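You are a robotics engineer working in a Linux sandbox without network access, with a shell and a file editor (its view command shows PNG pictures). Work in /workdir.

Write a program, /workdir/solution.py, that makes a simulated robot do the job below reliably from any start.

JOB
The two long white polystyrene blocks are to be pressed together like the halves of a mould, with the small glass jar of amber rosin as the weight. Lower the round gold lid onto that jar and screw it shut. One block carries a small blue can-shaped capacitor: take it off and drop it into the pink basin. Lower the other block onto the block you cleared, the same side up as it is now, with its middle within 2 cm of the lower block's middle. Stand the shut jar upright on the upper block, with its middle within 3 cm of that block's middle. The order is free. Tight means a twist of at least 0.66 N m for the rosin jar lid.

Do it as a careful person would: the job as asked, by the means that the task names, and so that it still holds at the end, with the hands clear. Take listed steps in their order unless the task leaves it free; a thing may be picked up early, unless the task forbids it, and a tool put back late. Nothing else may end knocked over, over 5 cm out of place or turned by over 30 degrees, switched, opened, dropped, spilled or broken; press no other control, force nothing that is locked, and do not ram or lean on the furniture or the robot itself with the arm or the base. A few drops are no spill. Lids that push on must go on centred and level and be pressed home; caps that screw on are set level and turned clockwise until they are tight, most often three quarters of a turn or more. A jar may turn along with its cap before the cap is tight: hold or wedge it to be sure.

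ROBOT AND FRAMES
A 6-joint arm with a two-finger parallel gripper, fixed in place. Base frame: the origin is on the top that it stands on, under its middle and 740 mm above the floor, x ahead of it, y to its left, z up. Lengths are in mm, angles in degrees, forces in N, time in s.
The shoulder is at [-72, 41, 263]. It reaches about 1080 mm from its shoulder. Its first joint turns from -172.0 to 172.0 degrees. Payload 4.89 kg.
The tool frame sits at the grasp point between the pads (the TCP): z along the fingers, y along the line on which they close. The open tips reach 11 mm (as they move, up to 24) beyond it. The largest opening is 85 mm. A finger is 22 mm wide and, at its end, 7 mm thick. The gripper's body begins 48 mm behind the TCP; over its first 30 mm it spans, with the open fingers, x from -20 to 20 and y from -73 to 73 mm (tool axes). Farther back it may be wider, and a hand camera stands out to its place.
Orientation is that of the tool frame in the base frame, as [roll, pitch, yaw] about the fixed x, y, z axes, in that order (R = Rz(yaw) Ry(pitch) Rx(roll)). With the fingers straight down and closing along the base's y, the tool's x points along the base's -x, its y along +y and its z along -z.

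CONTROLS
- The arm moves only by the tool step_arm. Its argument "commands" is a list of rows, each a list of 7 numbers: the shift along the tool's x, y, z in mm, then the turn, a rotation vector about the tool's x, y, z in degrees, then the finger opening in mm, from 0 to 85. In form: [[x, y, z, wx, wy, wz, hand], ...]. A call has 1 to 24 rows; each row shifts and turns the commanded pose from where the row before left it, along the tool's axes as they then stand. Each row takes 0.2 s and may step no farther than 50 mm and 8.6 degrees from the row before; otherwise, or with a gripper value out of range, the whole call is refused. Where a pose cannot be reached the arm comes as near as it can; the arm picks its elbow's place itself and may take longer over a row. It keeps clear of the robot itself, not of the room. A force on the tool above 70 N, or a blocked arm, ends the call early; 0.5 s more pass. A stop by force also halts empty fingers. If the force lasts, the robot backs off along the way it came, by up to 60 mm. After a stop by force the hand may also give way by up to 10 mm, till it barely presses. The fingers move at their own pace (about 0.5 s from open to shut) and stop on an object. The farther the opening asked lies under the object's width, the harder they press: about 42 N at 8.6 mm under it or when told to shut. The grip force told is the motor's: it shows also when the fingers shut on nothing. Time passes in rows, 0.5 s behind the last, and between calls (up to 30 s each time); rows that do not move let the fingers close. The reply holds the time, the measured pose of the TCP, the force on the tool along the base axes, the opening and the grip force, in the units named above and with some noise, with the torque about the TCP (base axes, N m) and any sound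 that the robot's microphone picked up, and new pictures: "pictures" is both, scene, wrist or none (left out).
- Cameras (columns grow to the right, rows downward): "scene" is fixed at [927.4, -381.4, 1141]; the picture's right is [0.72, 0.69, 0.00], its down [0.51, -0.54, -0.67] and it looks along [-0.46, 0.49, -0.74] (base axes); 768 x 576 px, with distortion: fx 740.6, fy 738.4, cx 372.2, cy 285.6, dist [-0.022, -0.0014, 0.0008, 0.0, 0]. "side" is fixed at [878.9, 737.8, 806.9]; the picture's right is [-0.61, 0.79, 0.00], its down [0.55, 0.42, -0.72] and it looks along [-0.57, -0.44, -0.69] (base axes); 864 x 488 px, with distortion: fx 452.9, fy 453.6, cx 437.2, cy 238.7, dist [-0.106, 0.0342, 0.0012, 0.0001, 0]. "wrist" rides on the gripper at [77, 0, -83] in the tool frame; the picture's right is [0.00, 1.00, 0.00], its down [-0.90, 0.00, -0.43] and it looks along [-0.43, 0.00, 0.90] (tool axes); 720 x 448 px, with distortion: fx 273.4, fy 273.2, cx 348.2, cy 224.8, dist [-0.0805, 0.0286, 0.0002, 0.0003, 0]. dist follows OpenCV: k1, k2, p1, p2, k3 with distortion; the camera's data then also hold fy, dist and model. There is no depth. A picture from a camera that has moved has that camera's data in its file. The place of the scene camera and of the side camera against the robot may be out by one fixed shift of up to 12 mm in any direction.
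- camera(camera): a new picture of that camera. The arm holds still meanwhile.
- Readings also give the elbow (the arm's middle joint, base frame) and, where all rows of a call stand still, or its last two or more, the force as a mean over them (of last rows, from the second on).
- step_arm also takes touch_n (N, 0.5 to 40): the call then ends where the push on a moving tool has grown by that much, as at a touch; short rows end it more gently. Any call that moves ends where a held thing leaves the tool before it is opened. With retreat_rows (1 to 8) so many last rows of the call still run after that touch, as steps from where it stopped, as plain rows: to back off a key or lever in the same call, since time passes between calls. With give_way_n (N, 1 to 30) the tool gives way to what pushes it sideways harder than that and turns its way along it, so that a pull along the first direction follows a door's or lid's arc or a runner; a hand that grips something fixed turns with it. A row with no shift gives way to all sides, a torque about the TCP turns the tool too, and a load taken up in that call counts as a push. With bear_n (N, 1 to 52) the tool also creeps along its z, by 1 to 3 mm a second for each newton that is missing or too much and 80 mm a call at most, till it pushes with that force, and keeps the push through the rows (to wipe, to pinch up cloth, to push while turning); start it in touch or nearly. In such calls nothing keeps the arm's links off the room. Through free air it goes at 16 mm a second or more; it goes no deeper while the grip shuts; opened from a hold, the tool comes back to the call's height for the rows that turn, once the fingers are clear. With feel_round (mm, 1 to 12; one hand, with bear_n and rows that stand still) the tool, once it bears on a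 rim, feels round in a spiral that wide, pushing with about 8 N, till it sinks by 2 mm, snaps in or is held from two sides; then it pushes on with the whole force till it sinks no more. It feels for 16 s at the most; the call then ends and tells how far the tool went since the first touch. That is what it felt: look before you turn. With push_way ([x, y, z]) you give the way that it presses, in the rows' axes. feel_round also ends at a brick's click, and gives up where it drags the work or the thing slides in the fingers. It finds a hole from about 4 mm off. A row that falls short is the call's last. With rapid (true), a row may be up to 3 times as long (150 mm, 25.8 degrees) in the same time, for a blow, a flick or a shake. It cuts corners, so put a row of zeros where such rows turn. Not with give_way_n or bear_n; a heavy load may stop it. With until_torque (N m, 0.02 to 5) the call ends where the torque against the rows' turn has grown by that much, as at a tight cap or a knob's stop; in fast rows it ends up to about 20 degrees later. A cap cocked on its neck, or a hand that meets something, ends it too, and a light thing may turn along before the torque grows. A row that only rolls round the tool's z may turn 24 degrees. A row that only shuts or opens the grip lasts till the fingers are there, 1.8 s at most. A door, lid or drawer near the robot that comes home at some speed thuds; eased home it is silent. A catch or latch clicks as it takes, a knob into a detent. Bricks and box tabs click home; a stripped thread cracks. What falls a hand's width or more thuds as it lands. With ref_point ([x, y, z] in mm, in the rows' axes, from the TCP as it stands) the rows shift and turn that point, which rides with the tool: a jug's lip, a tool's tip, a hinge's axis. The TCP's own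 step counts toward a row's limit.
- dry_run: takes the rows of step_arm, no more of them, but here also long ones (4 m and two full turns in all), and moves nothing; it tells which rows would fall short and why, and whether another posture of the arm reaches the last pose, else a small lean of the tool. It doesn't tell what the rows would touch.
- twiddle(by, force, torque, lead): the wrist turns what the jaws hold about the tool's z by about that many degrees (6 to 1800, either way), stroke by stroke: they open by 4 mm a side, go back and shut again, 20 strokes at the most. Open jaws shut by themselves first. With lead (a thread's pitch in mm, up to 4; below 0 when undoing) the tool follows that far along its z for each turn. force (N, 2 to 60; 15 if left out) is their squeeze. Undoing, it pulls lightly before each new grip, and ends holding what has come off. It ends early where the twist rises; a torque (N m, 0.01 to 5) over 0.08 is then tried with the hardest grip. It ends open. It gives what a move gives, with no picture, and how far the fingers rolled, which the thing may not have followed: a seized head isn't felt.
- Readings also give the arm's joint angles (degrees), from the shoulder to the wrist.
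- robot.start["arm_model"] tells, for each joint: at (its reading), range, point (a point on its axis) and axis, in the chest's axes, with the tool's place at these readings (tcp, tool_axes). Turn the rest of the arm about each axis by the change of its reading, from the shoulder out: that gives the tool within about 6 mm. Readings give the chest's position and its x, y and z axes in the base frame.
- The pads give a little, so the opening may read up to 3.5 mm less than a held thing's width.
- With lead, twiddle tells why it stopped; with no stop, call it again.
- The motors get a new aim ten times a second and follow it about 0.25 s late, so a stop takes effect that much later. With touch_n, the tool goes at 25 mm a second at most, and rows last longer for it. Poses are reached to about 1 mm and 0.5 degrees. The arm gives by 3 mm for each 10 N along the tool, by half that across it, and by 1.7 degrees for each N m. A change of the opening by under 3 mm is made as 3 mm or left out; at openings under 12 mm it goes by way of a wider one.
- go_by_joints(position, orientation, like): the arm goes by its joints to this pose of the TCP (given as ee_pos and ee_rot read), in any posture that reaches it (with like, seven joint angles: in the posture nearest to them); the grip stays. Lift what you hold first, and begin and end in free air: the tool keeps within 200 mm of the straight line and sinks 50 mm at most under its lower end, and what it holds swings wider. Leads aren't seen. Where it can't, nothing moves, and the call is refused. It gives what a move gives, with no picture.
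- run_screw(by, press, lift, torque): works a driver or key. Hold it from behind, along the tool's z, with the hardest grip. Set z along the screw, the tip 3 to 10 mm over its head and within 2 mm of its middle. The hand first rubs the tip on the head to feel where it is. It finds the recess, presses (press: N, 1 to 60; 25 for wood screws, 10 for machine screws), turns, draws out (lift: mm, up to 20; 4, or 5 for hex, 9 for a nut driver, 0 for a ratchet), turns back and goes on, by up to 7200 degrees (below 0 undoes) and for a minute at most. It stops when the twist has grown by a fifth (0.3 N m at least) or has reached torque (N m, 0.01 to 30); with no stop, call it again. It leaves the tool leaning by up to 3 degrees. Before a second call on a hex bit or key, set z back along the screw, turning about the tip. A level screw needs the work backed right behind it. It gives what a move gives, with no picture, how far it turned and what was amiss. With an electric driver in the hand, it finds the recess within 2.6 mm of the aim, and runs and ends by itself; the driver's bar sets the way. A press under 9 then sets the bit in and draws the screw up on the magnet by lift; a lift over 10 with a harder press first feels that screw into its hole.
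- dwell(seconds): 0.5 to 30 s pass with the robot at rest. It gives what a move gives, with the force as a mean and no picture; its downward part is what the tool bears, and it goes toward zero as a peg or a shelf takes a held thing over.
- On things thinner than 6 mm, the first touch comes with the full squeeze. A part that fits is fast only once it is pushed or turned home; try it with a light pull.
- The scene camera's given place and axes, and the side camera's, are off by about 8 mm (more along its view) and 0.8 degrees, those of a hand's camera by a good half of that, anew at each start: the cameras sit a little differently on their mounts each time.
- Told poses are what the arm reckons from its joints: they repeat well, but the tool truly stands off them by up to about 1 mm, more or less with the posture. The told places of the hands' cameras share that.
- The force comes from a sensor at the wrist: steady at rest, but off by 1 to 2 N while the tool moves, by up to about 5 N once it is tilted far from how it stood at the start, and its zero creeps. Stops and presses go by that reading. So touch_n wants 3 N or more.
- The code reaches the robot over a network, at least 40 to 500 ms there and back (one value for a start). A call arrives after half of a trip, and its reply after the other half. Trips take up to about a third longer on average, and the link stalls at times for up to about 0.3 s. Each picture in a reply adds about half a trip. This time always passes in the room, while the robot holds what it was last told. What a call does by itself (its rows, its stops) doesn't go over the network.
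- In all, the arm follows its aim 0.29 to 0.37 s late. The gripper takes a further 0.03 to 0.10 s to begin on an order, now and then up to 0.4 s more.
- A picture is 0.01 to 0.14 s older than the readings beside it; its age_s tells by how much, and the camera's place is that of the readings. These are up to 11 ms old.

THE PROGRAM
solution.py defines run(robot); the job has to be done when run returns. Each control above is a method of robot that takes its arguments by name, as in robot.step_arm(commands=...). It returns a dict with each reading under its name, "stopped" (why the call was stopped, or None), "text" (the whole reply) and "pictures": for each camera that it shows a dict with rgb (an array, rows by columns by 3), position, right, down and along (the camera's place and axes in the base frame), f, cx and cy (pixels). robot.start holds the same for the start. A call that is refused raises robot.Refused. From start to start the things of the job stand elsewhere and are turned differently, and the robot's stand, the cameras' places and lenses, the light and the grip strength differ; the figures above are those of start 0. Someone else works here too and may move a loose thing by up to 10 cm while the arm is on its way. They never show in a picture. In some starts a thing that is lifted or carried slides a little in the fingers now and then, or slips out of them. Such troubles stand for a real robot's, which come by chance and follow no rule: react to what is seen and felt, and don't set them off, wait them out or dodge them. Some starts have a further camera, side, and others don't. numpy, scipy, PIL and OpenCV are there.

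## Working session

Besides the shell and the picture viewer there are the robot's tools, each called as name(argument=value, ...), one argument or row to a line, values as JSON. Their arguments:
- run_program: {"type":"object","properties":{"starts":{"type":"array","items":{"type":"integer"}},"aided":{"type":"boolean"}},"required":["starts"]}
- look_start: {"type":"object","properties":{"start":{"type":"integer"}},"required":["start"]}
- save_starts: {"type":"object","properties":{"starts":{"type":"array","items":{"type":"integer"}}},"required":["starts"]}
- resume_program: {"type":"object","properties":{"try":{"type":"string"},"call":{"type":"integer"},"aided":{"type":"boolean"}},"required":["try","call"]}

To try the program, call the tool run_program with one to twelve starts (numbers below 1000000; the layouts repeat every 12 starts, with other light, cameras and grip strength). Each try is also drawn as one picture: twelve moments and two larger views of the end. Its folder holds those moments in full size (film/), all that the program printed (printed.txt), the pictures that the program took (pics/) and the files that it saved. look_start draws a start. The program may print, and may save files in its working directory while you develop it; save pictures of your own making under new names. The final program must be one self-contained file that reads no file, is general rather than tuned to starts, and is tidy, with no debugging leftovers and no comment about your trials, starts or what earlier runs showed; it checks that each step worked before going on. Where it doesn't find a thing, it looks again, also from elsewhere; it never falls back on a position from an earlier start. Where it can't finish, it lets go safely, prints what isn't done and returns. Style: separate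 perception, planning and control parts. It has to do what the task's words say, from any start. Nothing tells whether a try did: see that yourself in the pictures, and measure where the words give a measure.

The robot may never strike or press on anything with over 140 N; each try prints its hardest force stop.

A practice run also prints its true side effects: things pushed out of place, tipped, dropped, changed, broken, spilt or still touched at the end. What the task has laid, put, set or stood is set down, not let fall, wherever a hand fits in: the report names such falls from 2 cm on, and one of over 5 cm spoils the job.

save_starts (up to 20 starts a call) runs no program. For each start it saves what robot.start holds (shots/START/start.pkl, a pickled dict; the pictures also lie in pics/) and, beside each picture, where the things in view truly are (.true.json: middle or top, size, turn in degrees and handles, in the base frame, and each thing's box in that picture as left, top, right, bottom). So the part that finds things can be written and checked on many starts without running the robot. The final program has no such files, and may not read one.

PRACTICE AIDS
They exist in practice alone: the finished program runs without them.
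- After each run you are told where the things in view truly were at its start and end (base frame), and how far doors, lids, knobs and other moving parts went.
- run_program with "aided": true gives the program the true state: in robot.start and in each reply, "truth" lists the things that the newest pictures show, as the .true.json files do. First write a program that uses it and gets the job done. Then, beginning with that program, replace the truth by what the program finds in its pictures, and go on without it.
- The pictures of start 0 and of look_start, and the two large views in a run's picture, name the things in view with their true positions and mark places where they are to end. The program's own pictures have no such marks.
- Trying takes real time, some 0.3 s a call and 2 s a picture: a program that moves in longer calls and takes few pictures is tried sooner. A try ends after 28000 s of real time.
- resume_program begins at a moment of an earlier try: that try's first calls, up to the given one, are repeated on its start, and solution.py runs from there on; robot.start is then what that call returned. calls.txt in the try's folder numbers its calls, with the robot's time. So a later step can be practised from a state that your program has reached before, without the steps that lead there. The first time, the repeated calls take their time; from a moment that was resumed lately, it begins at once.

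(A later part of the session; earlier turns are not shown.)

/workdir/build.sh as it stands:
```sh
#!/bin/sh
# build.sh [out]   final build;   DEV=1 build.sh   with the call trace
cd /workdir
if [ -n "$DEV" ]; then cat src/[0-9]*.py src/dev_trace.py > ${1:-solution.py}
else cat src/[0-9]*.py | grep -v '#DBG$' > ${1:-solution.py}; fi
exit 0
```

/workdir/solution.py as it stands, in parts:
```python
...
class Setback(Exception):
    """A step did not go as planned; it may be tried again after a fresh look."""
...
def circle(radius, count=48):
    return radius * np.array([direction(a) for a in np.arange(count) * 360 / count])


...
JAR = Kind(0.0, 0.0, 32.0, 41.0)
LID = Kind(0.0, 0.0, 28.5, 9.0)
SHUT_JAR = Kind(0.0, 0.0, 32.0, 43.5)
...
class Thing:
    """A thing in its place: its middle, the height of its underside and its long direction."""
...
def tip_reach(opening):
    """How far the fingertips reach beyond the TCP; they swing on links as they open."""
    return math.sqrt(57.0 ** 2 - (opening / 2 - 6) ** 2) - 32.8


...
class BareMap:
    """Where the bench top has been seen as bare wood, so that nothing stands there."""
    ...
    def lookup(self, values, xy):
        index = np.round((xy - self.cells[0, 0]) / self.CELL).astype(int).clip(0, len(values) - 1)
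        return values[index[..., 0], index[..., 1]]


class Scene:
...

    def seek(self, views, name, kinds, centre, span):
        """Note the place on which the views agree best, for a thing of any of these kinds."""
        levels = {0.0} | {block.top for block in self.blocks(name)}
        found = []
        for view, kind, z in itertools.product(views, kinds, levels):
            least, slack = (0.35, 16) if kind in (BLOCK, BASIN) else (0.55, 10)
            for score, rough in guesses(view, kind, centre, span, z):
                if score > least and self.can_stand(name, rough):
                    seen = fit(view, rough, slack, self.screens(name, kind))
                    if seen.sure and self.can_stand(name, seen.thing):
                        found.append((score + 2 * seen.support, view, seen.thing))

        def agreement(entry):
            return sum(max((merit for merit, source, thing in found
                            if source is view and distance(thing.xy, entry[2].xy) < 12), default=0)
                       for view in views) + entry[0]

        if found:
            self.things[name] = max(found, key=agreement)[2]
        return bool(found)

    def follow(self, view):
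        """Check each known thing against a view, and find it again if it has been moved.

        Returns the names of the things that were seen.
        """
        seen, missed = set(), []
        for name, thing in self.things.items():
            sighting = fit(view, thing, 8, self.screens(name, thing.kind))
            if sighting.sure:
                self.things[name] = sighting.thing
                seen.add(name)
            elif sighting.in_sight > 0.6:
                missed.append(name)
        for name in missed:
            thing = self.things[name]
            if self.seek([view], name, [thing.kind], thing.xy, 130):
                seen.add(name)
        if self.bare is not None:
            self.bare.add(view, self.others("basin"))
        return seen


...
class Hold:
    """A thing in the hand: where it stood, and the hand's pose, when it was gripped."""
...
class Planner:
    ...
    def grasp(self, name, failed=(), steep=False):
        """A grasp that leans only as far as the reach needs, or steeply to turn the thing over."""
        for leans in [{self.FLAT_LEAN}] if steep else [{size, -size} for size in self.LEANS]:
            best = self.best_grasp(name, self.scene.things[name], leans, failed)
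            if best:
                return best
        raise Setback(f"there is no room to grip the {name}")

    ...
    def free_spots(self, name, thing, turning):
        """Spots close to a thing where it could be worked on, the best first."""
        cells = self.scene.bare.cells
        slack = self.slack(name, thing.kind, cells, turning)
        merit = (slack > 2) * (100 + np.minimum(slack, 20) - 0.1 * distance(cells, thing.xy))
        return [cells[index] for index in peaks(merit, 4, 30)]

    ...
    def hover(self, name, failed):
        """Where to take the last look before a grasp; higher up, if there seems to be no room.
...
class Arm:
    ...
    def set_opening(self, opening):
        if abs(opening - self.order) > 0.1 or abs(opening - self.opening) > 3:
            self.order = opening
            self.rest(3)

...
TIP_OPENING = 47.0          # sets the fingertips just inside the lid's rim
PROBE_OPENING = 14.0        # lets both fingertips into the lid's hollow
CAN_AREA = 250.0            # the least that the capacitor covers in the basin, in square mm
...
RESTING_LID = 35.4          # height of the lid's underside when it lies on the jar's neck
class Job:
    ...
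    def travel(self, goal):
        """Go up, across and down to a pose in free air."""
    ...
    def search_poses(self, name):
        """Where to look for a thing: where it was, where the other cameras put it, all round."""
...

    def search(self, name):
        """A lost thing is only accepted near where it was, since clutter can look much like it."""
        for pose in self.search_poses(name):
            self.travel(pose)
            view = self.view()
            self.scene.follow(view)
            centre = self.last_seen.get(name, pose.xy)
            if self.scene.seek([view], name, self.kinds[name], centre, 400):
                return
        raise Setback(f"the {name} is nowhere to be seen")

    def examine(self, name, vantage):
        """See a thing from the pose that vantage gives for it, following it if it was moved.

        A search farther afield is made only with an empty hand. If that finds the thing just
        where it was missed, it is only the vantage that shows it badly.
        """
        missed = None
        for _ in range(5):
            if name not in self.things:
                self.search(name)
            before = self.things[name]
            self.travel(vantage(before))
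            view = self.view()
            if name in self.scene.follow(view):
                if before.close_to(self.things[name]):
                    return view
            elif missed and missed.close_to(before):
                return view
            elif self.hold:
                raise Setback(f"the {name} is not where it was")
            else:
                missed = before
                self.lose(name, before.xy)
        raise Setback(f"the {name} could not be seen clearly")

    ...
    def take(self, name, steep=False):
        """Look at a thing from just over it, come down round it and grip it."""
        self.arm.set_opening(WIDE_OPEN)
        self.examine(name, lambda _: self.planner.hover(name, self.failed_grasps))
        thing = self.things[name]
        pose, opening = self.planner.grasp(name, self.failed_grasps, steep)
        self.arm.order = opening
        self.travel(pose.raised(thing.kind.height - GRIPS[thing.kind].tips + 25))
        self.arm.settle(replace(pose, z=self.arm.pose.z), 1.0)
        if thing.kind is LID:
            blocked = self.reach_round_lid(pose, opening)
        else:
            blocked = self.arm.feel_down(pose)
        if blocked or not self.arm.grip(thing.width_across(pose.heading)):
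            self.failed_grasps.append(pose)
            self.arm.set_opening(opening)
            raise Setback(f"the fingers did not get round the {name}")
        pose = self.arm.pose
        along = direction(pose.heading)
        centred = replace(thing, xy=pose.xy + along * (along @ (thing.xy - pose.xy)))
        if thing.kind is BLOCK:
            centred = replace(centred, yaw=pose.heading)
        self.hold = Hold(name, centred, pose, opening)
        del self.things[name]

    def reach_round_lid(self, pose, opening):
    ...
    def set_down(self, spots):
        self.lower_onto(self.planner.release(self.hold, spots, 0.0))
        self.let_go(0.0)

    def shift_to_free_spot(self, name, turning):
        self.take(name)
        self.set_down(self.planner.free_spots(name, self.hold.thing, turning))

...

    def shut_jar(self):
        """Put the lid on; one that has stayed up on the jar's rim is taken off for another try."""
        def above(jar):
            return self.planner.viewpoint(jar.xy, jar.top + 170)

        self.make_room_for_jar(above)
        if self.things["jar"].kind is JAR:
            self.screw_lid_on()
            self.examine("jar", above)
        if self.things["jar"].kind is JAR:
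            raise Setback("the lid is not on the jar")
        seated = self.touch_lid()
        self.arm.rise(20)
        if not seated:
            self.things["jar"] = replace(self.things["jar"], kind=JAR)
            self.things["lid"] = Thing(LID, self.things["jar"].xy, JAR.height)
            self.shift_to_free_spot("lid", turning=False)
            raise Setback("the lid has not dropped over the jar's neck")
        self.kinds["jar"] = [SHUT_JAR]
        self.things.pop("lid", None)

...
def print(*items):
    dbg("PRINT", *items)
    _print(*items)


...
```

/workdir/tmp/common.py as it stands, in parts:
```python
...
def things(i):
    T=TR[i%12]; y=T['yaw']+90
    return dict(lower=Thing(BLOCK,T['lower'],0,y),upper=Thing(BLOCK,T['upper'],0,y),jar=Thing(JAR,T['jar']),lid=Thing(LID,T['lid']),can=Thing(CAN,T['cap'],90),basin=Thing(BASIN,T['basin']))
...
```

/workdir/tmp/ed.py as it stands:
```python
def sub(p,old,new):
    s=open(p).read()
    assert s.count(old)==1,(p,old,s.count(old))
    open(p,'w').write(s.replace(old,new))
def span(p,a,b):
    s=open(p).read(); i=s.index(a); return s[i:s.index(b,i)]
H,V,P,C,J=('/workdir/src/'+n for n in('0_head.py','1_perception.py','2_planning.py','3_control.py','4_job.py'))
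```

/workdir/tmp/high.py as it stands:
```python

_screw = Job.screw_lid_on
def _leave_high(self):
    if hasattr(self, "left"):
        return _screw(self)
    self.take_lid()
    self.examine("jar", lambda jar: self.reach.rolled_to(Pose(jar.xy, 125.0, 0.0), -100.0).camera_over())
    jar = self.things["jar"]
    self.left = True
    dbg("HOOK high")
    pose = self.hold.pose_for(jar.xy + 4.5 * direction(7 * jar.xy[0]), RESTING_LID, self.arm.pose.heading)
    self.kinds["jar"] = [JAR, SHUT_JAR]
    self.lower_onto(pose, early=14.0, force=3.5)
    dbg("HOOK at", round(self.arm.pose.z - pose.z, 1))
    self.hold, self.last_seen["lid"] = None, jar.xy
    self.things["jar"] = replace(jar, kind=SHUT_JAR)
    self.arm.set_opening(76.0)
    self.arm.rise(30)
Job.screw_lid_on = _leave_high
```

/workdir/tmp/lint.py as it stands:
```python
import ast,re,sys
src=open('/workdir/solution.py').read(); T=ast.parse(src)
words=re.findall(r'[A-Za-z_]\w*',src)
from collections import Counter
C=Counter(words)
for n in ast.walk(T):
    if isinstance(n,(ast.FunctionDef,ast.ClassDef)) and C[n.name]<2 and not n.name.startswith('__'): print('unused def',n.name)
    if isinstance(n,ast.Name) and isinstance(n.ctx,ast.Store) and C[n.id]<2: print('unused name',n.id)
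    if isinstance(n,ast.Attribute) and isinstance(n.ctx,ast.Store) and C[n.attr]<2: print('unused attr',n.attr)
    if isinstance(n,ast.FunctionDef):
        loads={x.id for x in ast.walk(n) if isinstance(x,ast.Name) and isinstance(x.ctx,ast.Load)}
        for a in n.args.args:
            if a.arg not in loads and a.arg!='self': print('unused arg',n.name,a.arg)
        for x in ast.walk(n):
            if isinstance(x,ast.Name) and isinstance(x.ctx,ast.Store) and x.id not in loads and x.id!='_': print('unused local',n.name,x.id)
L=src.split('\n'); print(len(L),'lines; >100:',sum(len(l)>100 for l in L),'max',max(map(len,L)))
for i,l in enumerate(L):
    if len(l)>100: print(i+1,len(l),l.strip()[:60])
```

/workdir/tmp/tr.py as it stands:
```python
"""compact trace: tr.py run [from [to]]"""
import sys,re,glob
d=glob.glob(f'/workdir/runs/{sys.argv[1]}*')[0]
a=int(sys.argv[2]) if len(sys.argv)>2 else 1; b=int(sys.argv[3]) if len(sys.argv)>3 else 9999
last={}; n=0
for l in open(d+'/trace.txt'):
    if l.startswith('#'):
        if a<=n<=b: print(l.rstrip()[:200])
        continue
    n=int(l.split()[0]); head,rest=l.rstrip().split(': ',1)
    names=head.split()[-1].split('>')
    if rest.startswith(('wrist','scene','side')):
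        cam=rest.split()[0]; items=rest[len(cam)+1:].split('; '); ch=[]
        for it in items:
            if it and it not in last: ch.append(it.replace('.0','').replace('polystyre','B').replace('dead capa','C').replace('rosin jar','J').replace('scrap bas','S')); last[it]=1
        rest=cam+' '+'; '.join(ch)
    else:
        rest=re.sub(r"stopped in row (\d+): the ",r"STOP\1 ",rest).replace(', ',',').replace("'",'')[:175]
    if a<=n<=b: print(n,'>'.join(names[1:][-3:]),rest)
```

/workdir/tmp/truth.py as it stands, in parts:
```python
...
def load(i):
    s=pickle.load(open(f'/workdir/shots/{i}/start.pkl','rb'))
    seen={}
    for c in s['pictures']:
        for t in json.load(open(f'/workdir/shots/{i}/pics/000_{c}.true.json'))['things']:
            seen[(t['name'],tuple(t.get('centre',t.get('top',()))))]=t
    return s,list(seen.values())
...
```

View /workdir/runs/059_start213/film.png

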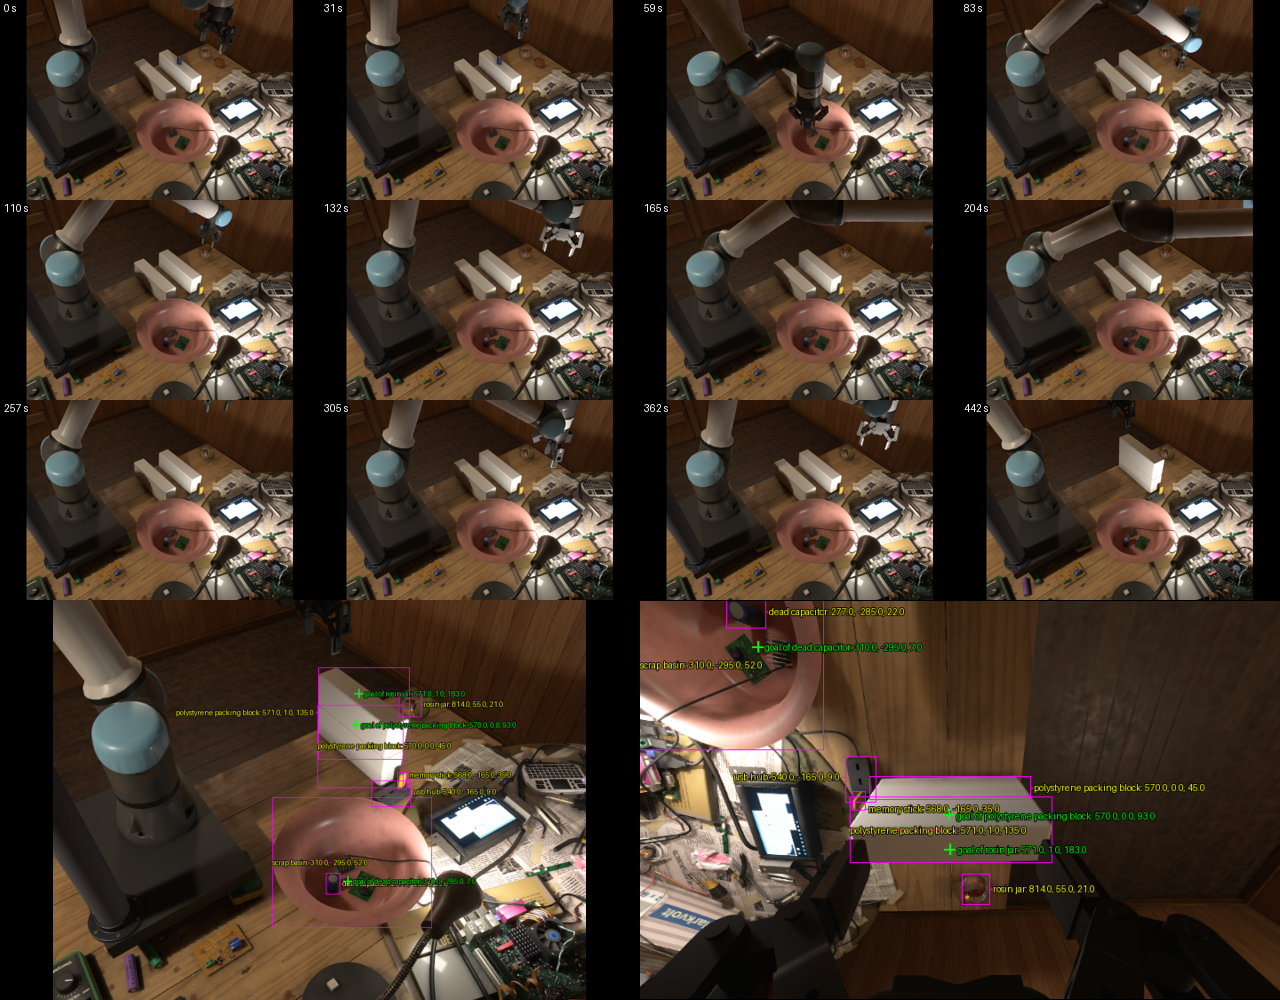

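```bash
cd /workdir && n=$(grep -B2 "HOOK at" runs/059_start214/trace.txt | grep -v '^#' | tail -1 | awk '{print $1}'); python tmp/tr.py 059_start214 $((n+3)) $((n+22)) | cut -c1-200; echo ...;  n=$(grep -B2 "PRINT weigh_down" runs/059_start214/trace.txt | grep -v '^#' | head -1 | awk '{print $1}'); python tmp/tr.py 059_start214 $((n-5)) $((n+48)) | cut -c1-200
```

```text
76 examine>travel>move t=138.9 n=14  p=[20.5,667.5,214.5] r=[-180.0,0.1,-98.3] F=[0.6,0.5,-0.4] Tz=-0.04 o=76.0/0.0
77 examine>view wrist J [19, 671, 43] y20 t12
78 examine>travel>move t=140.9 n=4  p=[17.4,673.4,144.7] r=[179.9,-0.1,-67.8] F=[0.5,-0.3,0.1] Tz=-0.01 o=84.8/0.1
79 make_room_for_jar>examine>view wrist 
80 touch_lid>move t=142.7 n=3  p=[18.6,671.6,75.4] r=[179.9,-0.2,-67.8] F=[0.1,-0.5,0.4] Tz=-0.03 o=46.7/0.0
81 touch_lid>feel_down t=144.0 n=8 {touch_n: 4.0} p=[18.2,672.9,71.2] r=[-180.0,-0.1,-67.9] F=[0.5,0.1,0.7] Tz=-0.02 o=46.7/0.5 STOP3 force on the tool changed by
#   top 6.3
82 rise>move t=145.0 n=1  p=[18.2,672.8,90.7] r=[-180.0,0.0,-67.9] F=[0.8,-0.5,-0.4] Tz=-0.02 o=46.7/0.1
83 take>set_opening>rest t=146.6 n=3  p=[18.2,672.9,90.6] r=[-180.0,0.0,-67.9] F=[0.7,-0.7,-0.4] Tz=-0.01 o=84.8/0.1
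84 examine>travel>move t=148.8 n=6  p=[17.9,672.1,156.6] r=[-179.8,0.4,-104.9] F=[0.2,-0.9,-0.3] Tz=-0.04 o=84.8/0.0
85 take>examine>view wrist J [18, 671, 43] y19 t12
86 take>travel>move t=150.4 n=2  p=[17.5,669.8,94.7] r=[179.7,0.0,-104.9] F=[0.2,-0.5,0.3] Tz=-0.03 o=68.0/0.1
87 take>reach_round_lid>feel_down t=153.8 n=13 {touch_n: 4.0} p=[17.6,669.8,54.9] r=[180.0,-0.3,-104.9] F=[0.3,-0.3,0.1] Tz=0.0 o=68.0/0.1
88 reach_round_lid>rise>move t=154.9 n=1  p=[17.6,669.9,60.6] r=[180.0,-0.3,-104.9] F=[0.4,0.0,-0.1] Tz=-0.02 o=68.0/0.0
89 grip>set_opening>rest t=156.5 n=3  p=[17.6,669.9,60.9] r=[-179.9,-0.3,-105.4] F=[-0.1,-0.1,1.0] Tz=-0.02 o=57.3/24.4
90 lower_onto>travel>move t=162.1 n=23  p=[-70.5,625.1,49.2] r=[-179.9,-0.4,60.3] F=[-0.3,-0.3,-0.1] Tz=-0.01 o=57.3/29.0
91 lower_onto>settle>move t=163.2 n=1  p=[-71.2,626.9,50.1] r=[-179.9,-0.4,60.2] F=[0.2,-0.5,0.6] Tz=-0.01 o=57.3/29.5
92 lower_onto>settle>move t=164.2 n=1  p=[-70.9,626.4,50.1] r=[179.8,-0.2,59.8] F=[0.5,-0.4,0.6] Tz=-0.01 o=57.3/28.8
93 set_down>lower_onto>feel_down t=166.3 n=12 {touch_n: 5.0} p=[-71.8,627.5,29.9] r=[179.8,-0.4,59.8] F=[1.0,-0.4,0.7] Tz=0.0 o=51.5/0.1 STOP7 force on the tool changed by
#   PRINT shut_jar: the lid slipped out of the fingers
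94 move t=167.2 n=7  p=[-71.4,626.0,44.3] r=[-179.8,-0.3,59.8] F=[0.7,-0.8,-0.1] Tz=-0.03 o=48.0/0.0 STOP1 held thing left the tool; th
#   PRINT freeing the hand: a move was cut short (stopped in row 1: the held thing left the tool; the commanded pose is now the measured one)
95 examine>travel>move t=172.5 n=22  p=[18.7,672.0,211.0] r=[179.8,-0.1,-97.8] F=[0.1,-0.9,-0.3] Tz=-0.05 o=84.8/0.1
...
163 examine_stack>examine>view wrist 
#   stack 3.2567753181646393
164 examine>travel>move t=294.4 n=10  p=[9.9,676.4,142.7] r=[179.9,-0.2,-89.8] F=[0.6,-0.1,-0.2] Tz=0.0 o=84.8/0.1
165 take>examine>view wrist 
166 take>travel>move t=296.0 n=2  p=[13.9,678.3,86.4] r=[179.9,-0.2,-90.3] F=[-0.1,-0.2,0.9] Tz=-0.02 o=84.8/0.1
167 take>feel_down t=300.2 n=17 {touch_n: 4.0} p=[13.8,678.7,23.8] r=[-179.9,0.3,-90.3] F=[0.3,-0.6,0.4] Tz=-0.01 o=84.8/0.1
168 grip>set_opening>rest t=301.9 n=3  p=[13.8,678.7,23.8] r=[-179.9,0.3,-90.3] F=[0.1,-1.4,0.4] Tz=-0.03 o=63.7/23.8
169 examine>travel>move t=303.5 n=10  p=[13.7,678.4,143.2] r=[-179.9,0.4,-90.3] F=[0.3,-0.4,-0.4] Tz=-0.01 o=54.7/0.1 STOP5 held thing left the tool; th
#   PRINT weigh_down: a move was cut short (stopped in row 5: the held thing left the tool; the commanded pose is now the measured one)
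170 rest t=304.9 n=3  p=[13.7,678.5,143.3] r=[-179.9,0.3,-90.3] F=[0.2,-0.3,-0.3] Tz=-0.01 o=54.7/0.1
171 move t=306.5 n=4  p=[13.6,678.2,270.7] r=[-179.9,0.3,-90.3] F=[-0.2,-0.6,-0.4] Tz=-0.01 o=54.7/0.1
172 take>set_opening>rest t=308.1 n=3  p=[13.5,678.3,270.0] r=[-179.9,0.3,-90.3] F=[0.4,-0.2,-0.4] Tz=-0.02 o=84.8/0.0
173 search>travel>move t=309.2 n=1  p=[13.7,678.0,279.9] r=[179.6,0.1,-97.5] F=[0.2,0.0,-0.1] Tz=-0.02 o=84.8/0.1
174 examine>search>view wrist J [10, 676, 21] y86 t0; J [10, 676, 39] y-77 t0
175 examine>travel>move t=311.5 n=4  p=[9.8,677.7,143.9] r=[-179.5,-0.1,-90.0] F=[0.3,-0.5,0.1] Tz=-0.03 o=84.8/0.1
176 take>examine>view wrist 
177 take>travel>move t=313.1 n=2  p=[8.8,677.9,86.8] r=[179.8,0.1,-90.0] F=[0.3,-0.8,0.5] Tz=0.0 o=84.8/0.0
178 take>feel_down t=317.3 n=17 {touch_n: 4.0} p=[8.9,677.4,24.1] r=[179.9,0.2,-90.0] F=[0.4,-0.8,0.0] Tz=0.0 o=84.8/0.2
179 grip>set_opening>rest t=319.6 n=3  p=[8.9,677.7,24.2] r=[-179.9,-0.1,-90.0] F=[0.7,-0.9,0.4] Tz=-0.03 o=63.2/30.2
180 examine>travel>move t=321.3 n=10  p=[8.6,677.3,135.4] r=[179.8,-0.1,-90.0] F=[0.2,-0.1,-0.2] Tz=-0.02 o=55.7/0.1 STOP5 held thing left the tool; th
#   PRINT weigh_down: a move was cut short (stopped in row 5: the held thing left the tool; the commanded pose is now the measured one)
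181 rest t=322.7 n=3  p=[8.7,677.3,135.5] r=[179.6,-0.1,-90.0] F=[0.2,0.0,-0.3] Tz=-0.03 o=55.7/0.0
182 move t=324.4 n=4  p=[8.7,677.5,270.5] r=[-179.9,0.1,-90.0] F=[0.0,0.2,0.0] Tz=-0.01 o=55.7/0.1
183 take>set_opening>rest t=326.2 n=3  p=[8.6,677.3,270.2] r=[-179.9,0.1,-90.0] F=[0.0,0.1,0.0] Tz=-0.01 o=85.1/0.1
184 search>travel>move t=327.2 n=1  p=[8.6,677.4,279.3] r=[-179.9,0.0,-96.9] F=[0.8,-0.4,-0.1] Tz=-0.02 o=85.1/0.1
185 examine>search>view wrist J [11, 676, 21] y91 t0; J [11, 676, 39] y-72 t0
186 examine>travel>move t=329.4 n=4  p=[8.8,676.4,144.3] r=[180.0,-0.5,-90.2] F=[0.1,-0.1,0.4] Tz=-0.02 o=85.1/0.0
187 take>examine>view wrist 
188 take>travel>move t=331.1 n=2  p=[9.6,678.2,86.6] r=[180.0,0.3,-89.7] F=[0.5,-0.4,0.1] Tz=-0.02 o=85.1/0.0
189 take>feel_down t=335.3 n=17 {touch_n: 4.0} p=[9.7,677.3,23.3] r=[-179.8,-0.1,-90.2] F=[0.4,-0.3,0.8] Tz=0.0 o=85.1/0.2
190 grip>set_opening>rest t=337.2 n=3  p=[9.7,677.3,23.5] r=[-179.8,-0.1,-90.2] F=[-0.1,-0.6,0.7] Tz=-0.02 o=62.4/29.8
191 examine>travel>move t=339.0 n=10  p=[10.1,676.8,163.4] r=[179.7,0.2,-90.2] F=[1.3,-0.3,0.2] Tz=-0.04 o=54.7/0.2 STOP6 held thing left the tool; th
#   PRINT weigh_down: a move was cut short (stopped in row 6: the held thing left the tool; the commanded pose is now the measured one)
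192 rest t=340.5 n=3  p=[10.2,676.9,163.4] r=[179.7,0.2,-90.2] F=[1.3,-0.3,0.3] Tz=-0.04 o=54.7/0.0
193 move t=342.0 n=3  p=[10.2,677.0,269.8] r=[179.7,0.2,-90.2] F=[1.0,-0.3,-0.3] Tz=-0.02 o=54.7/0.1
194 take>set_opening>rest t=343.6 n=3  p=[10.1,676.7,269.8] r=[-179.9,0.3,-90.2] F=[0.4,-0.3,-0.3] Tz=-0.02 o=84.8/0.0
195 search>travel>move t=344.7 n=1  p=[10.0,676.8,280.2] r=[179.9,-0.3,-97.1] F=[-0.2,-0.1,0.4] Tz=-0.01 o=84.8/0.0
196 examine>search>view wrist J [11, 675, 21] y89 t0; J [11, 675, 39] y-74 t0
197 examine>travel>move t=346.9 n=4  p=[9.6,677.3,144.0] r=[-179.8,0.4,-90.1] F=[0.4,-0.4,-0.1] Tz=-0.02 o=84.8/0.0
198 take>examine>view wrist 
199 take>travel>move t=348.6 n=2  p=[9.9,676.8,86.4] r=[179.8,-0.4,-90.1] F=[0.5,-0.7,0.1] Tz=-0.01 o=84.8/0.1
200 take>feel_down t=352.8 n=17 {touch_n: 4.0} p=[9.7,676.9,23.3] r=[-179.9,0.3,-89.6] F=[0.9,-0.4,0.1] Tz=0.0 o=84.8/0.0
201 grip>set_opening>rest t=354.4 n=3  p=[9.7,676.8,23.3] r=[-179.8,0.3,-89.6] F=[0.1,0.1,0.8] Tz=-0.01 o=62.4/29.7
202 examine>travel>move t=357.4 n=10  p=[-2.5,602.4,263.3] r=[179.6,0.2,-90.1] F=[0.0,-0.1,-0.8] Tz=-0.01 o=62.4/29.1
203 examine>view wrist J [-2, 601, 258] y90 t1; J [-2, 601, 276] y-73 t1
204 lower_onto>travel>move t=359.1 n=3  p=[-2.3,524.5,233.3] r=[-179.8,0.2,-89.6] F=[0.2,0.4,-1.2] Tz=-0.01 o=62.4/29.6
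205 lower_onto>feel_down t=361.5 n=12 {touch_n: 5.0} p=[-2.6,525.8,206.3] r=[-179.9,0.7,-89.7] F=[0.3,-0.9,1.4] Tz=-0.02 o=62.4/29.3 STOP9 force on the tool changed by
206 let_go>set_opening>rest t=363.1 n=3  p=[-2.4,524.8,206.4] r=[-179.9,0.7,-89.7] F=[-0.2,-1.1,0.7] Tz=-0.02 o=84.0/0.2
207 let_go>rise>move t=364.8 n=4  p=[-2.7,525.5,273.7] r=[-179.9,0.7,-89.7] F=[0.3,-0.5,-0.4] Tz=-0.04 o=84.0/0.1
208 examine>travel>move t=366.4 n=4  p=[-2.6,602.6,343.3] r=[179.9,-0.1,-89.7] F=[-0.1,-0.7,-0.7] Tz=-0.04 o=84.0/0.1
209 examine>view wrist J [-2, 523, 200] y90 t0; J [-2, 523, 219] y-73 t0
#   end 1.5118891720797025 180.0 2.1086104226483395
#   PRINT The job is done.
```

```bash
cd /workdir && grep -H "left the tool" runs/0[3-5]*/trace.txt | grep -v "PRINT\|INJECTED\|press_and" | sed -E 's/runs\///; s/\/trace.txt:/ /; s/cpu *[0-9.]+ //; s/ F=.*o=/ o=/; s/ r=\[[^]]*\]//; s/the held thing left the tool.*//; s/examine>travel>move/etm/' | cut -c1-170 | tail -50; grep -H "slipped\|left the tool" runs/04[68]*/printed.txt | cut -c1-150
```

```text
034_start10  47 put_lid_on>make_room>shift_to_free_spot>set_down>lower_onto>travel>move: t=96.1 n=9  p=[86.9, 647.0, 111.3] o=55.3/0.0 stopped in row 5: 
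035_start120 134 weigh_down>etm: t=248.7 n=12  p=[475.1, 584.0, 135.1] o=54.7/0.1 stopped in row 5: 
035_start120 145 weigh_down>etm: t=266.4 n=12  p=[475.4, 583.3, 156.0] o=54.7/0.0 stopped in row 5: 
035_start126  53 put_lid_on>etm: t=87.6 n=18  p=[602.0, 552.5, 109.4] o=45.9/0.2 stopped in row 5: 
035_start126 136 weigh_down>etm: t=235.3 n=15  p=[464.6, 601.1, 186.0] o=55.8/0.0 stopped in row 6: 
041_start144 121 weigh_down>etm: t=225.1 n=12  p=[500.0, 565.0, 185.1] o=54.7/0.1 stopped in row 6: 
042_start160 110 weigh_down>etm: t=235.5 n=12  p=[469.3, 537.2, 156.4] o=55.0/0.0 stopped in row 5: 
044_start157 132 stack_blocks>examine_stack>etm: t=226.0 n=10  p=[78.6, 811.7, 146.4] o=32.0/0.1 stopped in row 2: 
056_start223 126 shut_jar>screw_lid_on>_flip_first>take_lid>turn_lid_over>feel_down: t=230.9 n=8 {'touch_n': 4.0} p=[395.4, -501.7, 33.1] o=48.5/0.1 stopped in row 7: 
058_start217  52 shut_jar>make_room_for_jar>shift_to_free_spot>lower_onto>travel>move: t=94.2 n=10  p=[176.8, 752.2, 111.0] o=54.7/0.0 stopped in row 5: 
059_start214  94 free_hand>move: t=167.2 n=7  p=[-71.4, 626.0, 44.3] o=48.0/0.0 stopped in row 1: 
059_start214 169 weigh_down>etm: t=303.5 n=10  p=[13.7, 678.4, 143.2] o=54.7/0.1 stopped in row 5: 
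059_start214 180 weigh_down>etm: t=321.3 n=10  p=[8.6, 677.3, 135.4] o=55.7/0.1 stopped in row 5: 
059_start214 191 weigh_down>etm: t=339.0 n=10  p=[10.1, 676.8, 163.4] o=54.7/0.2 stopped in row 6: 
runs/046_start207/printed.txt:weigh_down: a move was cut short (stopped in row 6: the held thing left the tool; the commanded pose is now the measured
runs/048_start223/printed.txt:shut_jar: a move was cut short (stopped in row 8: the held thing left the tool; the commanded pose is now the measured o
```

```bash
cd /workdir && ls runs/059_start214 | head -20; grep -n "left the tool" runs/059_start214/calls.txt | cut -c1-400; cat runs/059_start214/printed.txt | head -30
```

```text
calls.txt
film
film.png
pics
printed.txt
solution.py
trace.txt
shut_jar: the lid slipped out of the fingers
freeing the hand: a move was cut short (stopped in row 1: the held thing left the tool; the commanded pose is now the measured one)
weigh_down: a move was cut short (stopped in row 5: the held thing left the tool; the commanded pose is now the measured one)
weigh_down: a move was cut short (stopped in row 5: the held thing left the tool; the commanded pose is now the measured one)
weigh_down: a move was cut short (stopped in row 6: the held thing left the tool; the commanded pose is now the measured one)
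The job is done.
```

```bash
cd /workdir && python tmp/tr.py 059_start213 111 160 | cut -c1-150 | grep -v "search>travel"; ls runs/059_start213/pics | tr '\n' ' ' | sed 's/[0-9]*_[a-z]*.json //g' | cut -c1-900
```

```text
111 move t=204.4 n=6  p=[891.3,-439.6,270.3] r=[179.7,15.1,149.7] F=[0.2,-0.3,0.4] Tz=-0.03 o=68.3/0.0
112 examine>travel>move t=207.9 n=13  p=[817.2,52.9,209.5] r=[-179.7,0.2,173.7] F=[0.4,-0.4,0.5] Tz=-0.01 o=85.1/0.0
113 make_room_for_jar>examine>view wrist 
115 examine>search>view wrist 
116 examine>travel>move t=211.7 n=2  p=[818.8,49.1,213.3] r=[179.9,0.1,173.4] F=[0.6,0.2,0.6] Tz=0.01 o=85.1/0.0
117 make_room_for_jar>examine>view wrist 
118 examine>travel>move t=213.8 n=4  p=[819.2,48.5,145.2] r=[-179.9,0.1,-156.5] F=[0.6,-0.3,0.4] Tz=0.0 o=85.1/0.0
119 make_room_for_jar>examine>view wrist 
120 touch_lid>move t=215.8 n=3  p=[819.3,52.1,74.4] r=[-179.9,-0.2,-156.0] F=[0.3,0.1,0.2] Tz=0.0 o=47.1/0.0
121 touch_lid>feel_down t=218.4 n=8 {touch_n: 4.0} p=[820.3,51.5,61.7] r=[180.0,-0.1,-156.5] F=[0.5,0.2,0.9] Tz=-0.01 o=47.1/0.2 STOP8 force on the to
#   PRINT shut_jar: the fingers do not meet the lid on the jar
122 move t=220.5 n=6  p=[819.4,51.0,270.6] r=[-179.9,0.0,-156.5] F=[0.3,0.2,0.3] Tz=-0.01 o=47.1/0.1
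123 examine>travel>move t=222.2 n=4  p=[819.7,52.1,212.4] r=[179.9,0.0,173.7] F=[0.2,-0.3,0.1] Tz=0.0 o=85.1/0.0
124 make_room_for_jar>examine>view wrist J [818, 45, 43] y-47 t16
125 examine>travel>move t=224.3 n=4  p=[816.3,45.2,145.1] r=[-179.9,0.1,-156.4] F=[0.6,-0.3,0.3] Tz=0.0 o=85.1/0.0
126 make_room_for_jar>examine>view wrist 
128 examine>search>view wrist 
129 examine>travel>move t=229.0 n=4  p=[818.8,42.4,144.6] r=[180.0,-0.2,-156.6] F=[0.4,-0.5,0.3] Tz=-0.01 o=85.1/0.0
130 make_room_for_jar>examine>view wrist 
131 touch_lid>move t=230.9 n=3  p=[819.0,42.5,75.1] r=[180.0,-0.2,-156.8] F=[0.5,0.0,0.0] Tz=-0.01 o=47.1/0.2
132 touch_lid>feel_down t=232.3 n=8 {touch_n: 4.0} p=[819.1,42.2,70.7] r=[179.8,0.2,-157.1] F=[0.3,-0.2,1.3] Tz=0.0 o=47.1/0.2 STOP3 force on the tool
#   top 5.8
133 rise>move t=233.4 n=1  p=[819.0,42.7,90.6] r=[-179.7,0.5,-157.1] F=[0.5,-0.6,0.3] Tz=-0.02 o=47.1/0.0
134 take>set_opening>rest t=235.0 n=3  p=[819.1,42.8,90.7] r=[-179.7,0.5,-157.1] F=[0.2,-0.2,-0.1] Tz=-0.03 o=85.1/0.1
135 examine>travel>move t=236.8 n=4  p=[818.9,42.8,156.5] r=[-180.0,-0.4,179.7] F=[0.6,-0.4,0.0] Tz=0.0 o=85.1/0.1
136 take>examine>view wrist J [818, 44, 43] y-48 t17
137 take>travel>move t=238.6 n=2  p=[815.7,43.8,93.9] r=[-179.8,0.0,-179.6] F=[0.8,-0.1,0.4] Tz=0.0 o=68.3/0.1
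138 take>settle>move t=239.6 n=1  p=[814.2,45.2,94.1] r=[179.8,0.3,179.9] F=[0.8,-0.2,0.3] Tz=0.02 o=68.3/0.1
139 take>reach_round_lid>feel_down t=243.2 n=13 {touch_n: 4.0} p=[815.0,44.7,57.2] r=[-179.9,0.0,179.9] F=[0.6,-0.5,1.1] Tz=0.02 o=68.3/0.0 STOP13 for
140 reach_round_lid>rise>move t=244.3 n=1  p=[814.8,44.7,60.3] r=[-179.8,0.0,179.9] F=[0.3,0.1,0.0] Tz=0.01 o=68.3/0.0
141 grip>set_opening>rest t=246.0 n=3  p=[815.2,44.5,61.3] r=[179.8,0.3,179.9] F=[0.8,0.4,3.2] Tz=0.0 o=48.1/0.6
142 take>set_opening>rest t=247.7 n=3  p=[814.6,43.8,60.4] r=[-179.8,0.0,179.9] F=[0.8,-0.4,0.2] Tz=0.0 o=68.1/0.1
#   PRINT shut_jar: the fingers did not get round the lid
143 move t=249.7 n=6  p=[815.0,43.5,269.6] r=[179.6,0.0,179.9] F=[0.4,-0.4,-0.1] Tz=-0.02 o=68.1/0.1
144 examine>travel>move t=251.0 n=2  p=[818.9,42.3,210.9] r=[-179.8,-0.2,173.0] F=[0.7,-0.2,-0.1] Tz=0.0 o=85.1/0.2
145 make_room_for_jar>examine>view wrist J [814, 55, 21] y82 t0; J [820, 22, 27] y-61 t62
147 examine>search>view wrist 
149 examine>search>view wrist 
150 examine>search>search_poses scene 
151 examine>search>search_poses side 
152 examine>search>search_poses wrist 
154 examine>search>view wrist 
156 examine>search>view wrist 
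158 examine>search>view wrist 
160 examine>search>view wrist 
000_scene.png 000_side.png 000_wrist.png 001_wrist.png 002_wrist.png 004_wrist.png 007_wrist.png 009_wrist.png 012_wrist.png 014_wrist.png 017_wrist.png 019_wrist.png 020_scene.png 021_side.png 022_wrist.png 024_wrist.png 027_wrist.png 029_wrist.png 037_wrist.png 047_wrist.png 050_wrist.png 052_wrist.png 060_wrist.png 067_wrist.png 070_wrist.png 077_wrist.png 079_wrist.png 082_wrist.png 085_wrist.png 087_wrist.png 090_wrist.png 091_scene.png 092_side.png 093_wrist.png 095_wrist.png 098_wrist.png 100_wrist.png 103_wrist.png 105_wrist.png 107_wrist.png 110_wrist.png 112_wrist.png 113_scene.png 114_side.png 115_wrist.png 117_wrist.png 120_wrist.png 122_wrist.png 124_wrist.png 127_wrist.png 129_wrist.png 131_wrist.png 137_wrist.png 139_wrist.png 141_wrist.png 143_wrist.png 149_wrist.png 151_wrist.png 153_wrist.png 156_wrist.png 162_wrist.png 172_wrist.png 174_wrist.png 177_wrist.png 178_scen
```

```bash
cd /workdir/tmp && cat > e9.py <<'E'
from ed import *
sub(V,'''    def seek(self, views, name''','''    def among_clutter(self, name):
        """Whether the jar or the lid has hardly any bare wood round it."""
        thing = self.things[name]
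        return (thing.kind in (JAR, LID, SHUT_JAR) and not thing.z
                and self.bare.lookup(self.bare.bare, thing.xy + circle(45)).mean() < 0.3)

    def seek(self, views, name''')
sub(J,span(J,'    def search(self, name):','    def examine('),'''    def search(self, name):
        """Clutter can look much like a lost thing, so a find there must show from close by too."""
        for pose in self.search_poses(name):
            self.travel(pose)
            view = self.view()
            self.scene.follow(view)
            centre = self.last_seen.get(name, pose.xy)
            if self.scene.seek([view], name, self.kinds[name], centre, 400):
                if not self.scene.among_clutter(name):
                    return
                self.travel(self.planner.hover(name, ()))
                if name in self.scene.follow(self.view()):
                    return
                del self.things[name]
        raise Setback(f"the {name} is nowhere to be seen")

''')
sub(J,'''        """Look at a thing from just over it, come down round it and grip it."""
''','''        """Look at a thing from just over it, and grip it."""
''')
sub(J,'''        thing = self.things[name]
        pose, opening = self.planner.grasp(name, self.failed_grasps, steep)
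        self.arm.order = opening
''','''        self.close_on(name, self.things[name], *self.planner.grasp(name, self.failed_grasps, steep))

    def close_on(self, name, thing, pose, opening):
        """Come down round a thing and shut the fingers on it."""
        self.arm.order = opening
''')
sub(J,'''        self.hold = Hold(name, centred, pose, opening)
        del self.things[name]
''','''        self.hold = Hold(name, centred, pose, opening)
        self.things.pop(name, None)
''')
sub(J,'''    def shut_jar(self):
''','''    def take_lid_off(self):
        """Lift off the loose lid that the hand is over, and lay it on the bench."""
        jar = self.things["jar"]
        lid = Thing(LID, jar.xy, RESTING_LID)
        pose = replace(self.arm.pose, z=RESTING_LID + tip_reach(LID.width))
        self.close_on("lid", lid, pose, CLEAR_OPENING)
        self.things["jar"] = replace(jar, kind=JAR)
        self.set_down(self.planner.free_spots("lid", lid, turning=False))

    def shut_jar(self):
''')
sub(J,'''            self.things["jar"] = replace(self.things["jar"], kind=JAR)
            self.things["lid"] = Thing(LID, self.things["jar"].xy, JAR.height)
            self.shift_to_free_spot("lid", turning=False)
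''','''            self.take_lid_off()
''')
sub(J,'self.arm.set_opening(76.0)','self.arm.set_opening(CLEAR_OPENING)')
sub(J,'''PROBE_OPENING = 14.0 ''','''CLEAR_OPENING = 76.0        # clears a lid that lies off the middle of the jar
PROBE_OPENING = 14.0 ''')
sub(J,'tries=6','tries=8')
E
python e9.py && cd .. && ./build.sh && python tmp/lint.py && cat > tmp/d.py <<'E'
from common import *
votes=np.load('bare.npy'); U=BareMap(np.zeros(2)); b=votes>0.42
print('ring share at the lid', U.lookup(b,np.array([250,-50])+circle(45)).mean())
E
cd tmp && python d.py && cd .. && DEV=1 ./build.sh && cat tmp/high.py >> solution.py
```

```text
1656 lines; >100: 0 max 100
ring share at the lid 1.0
```

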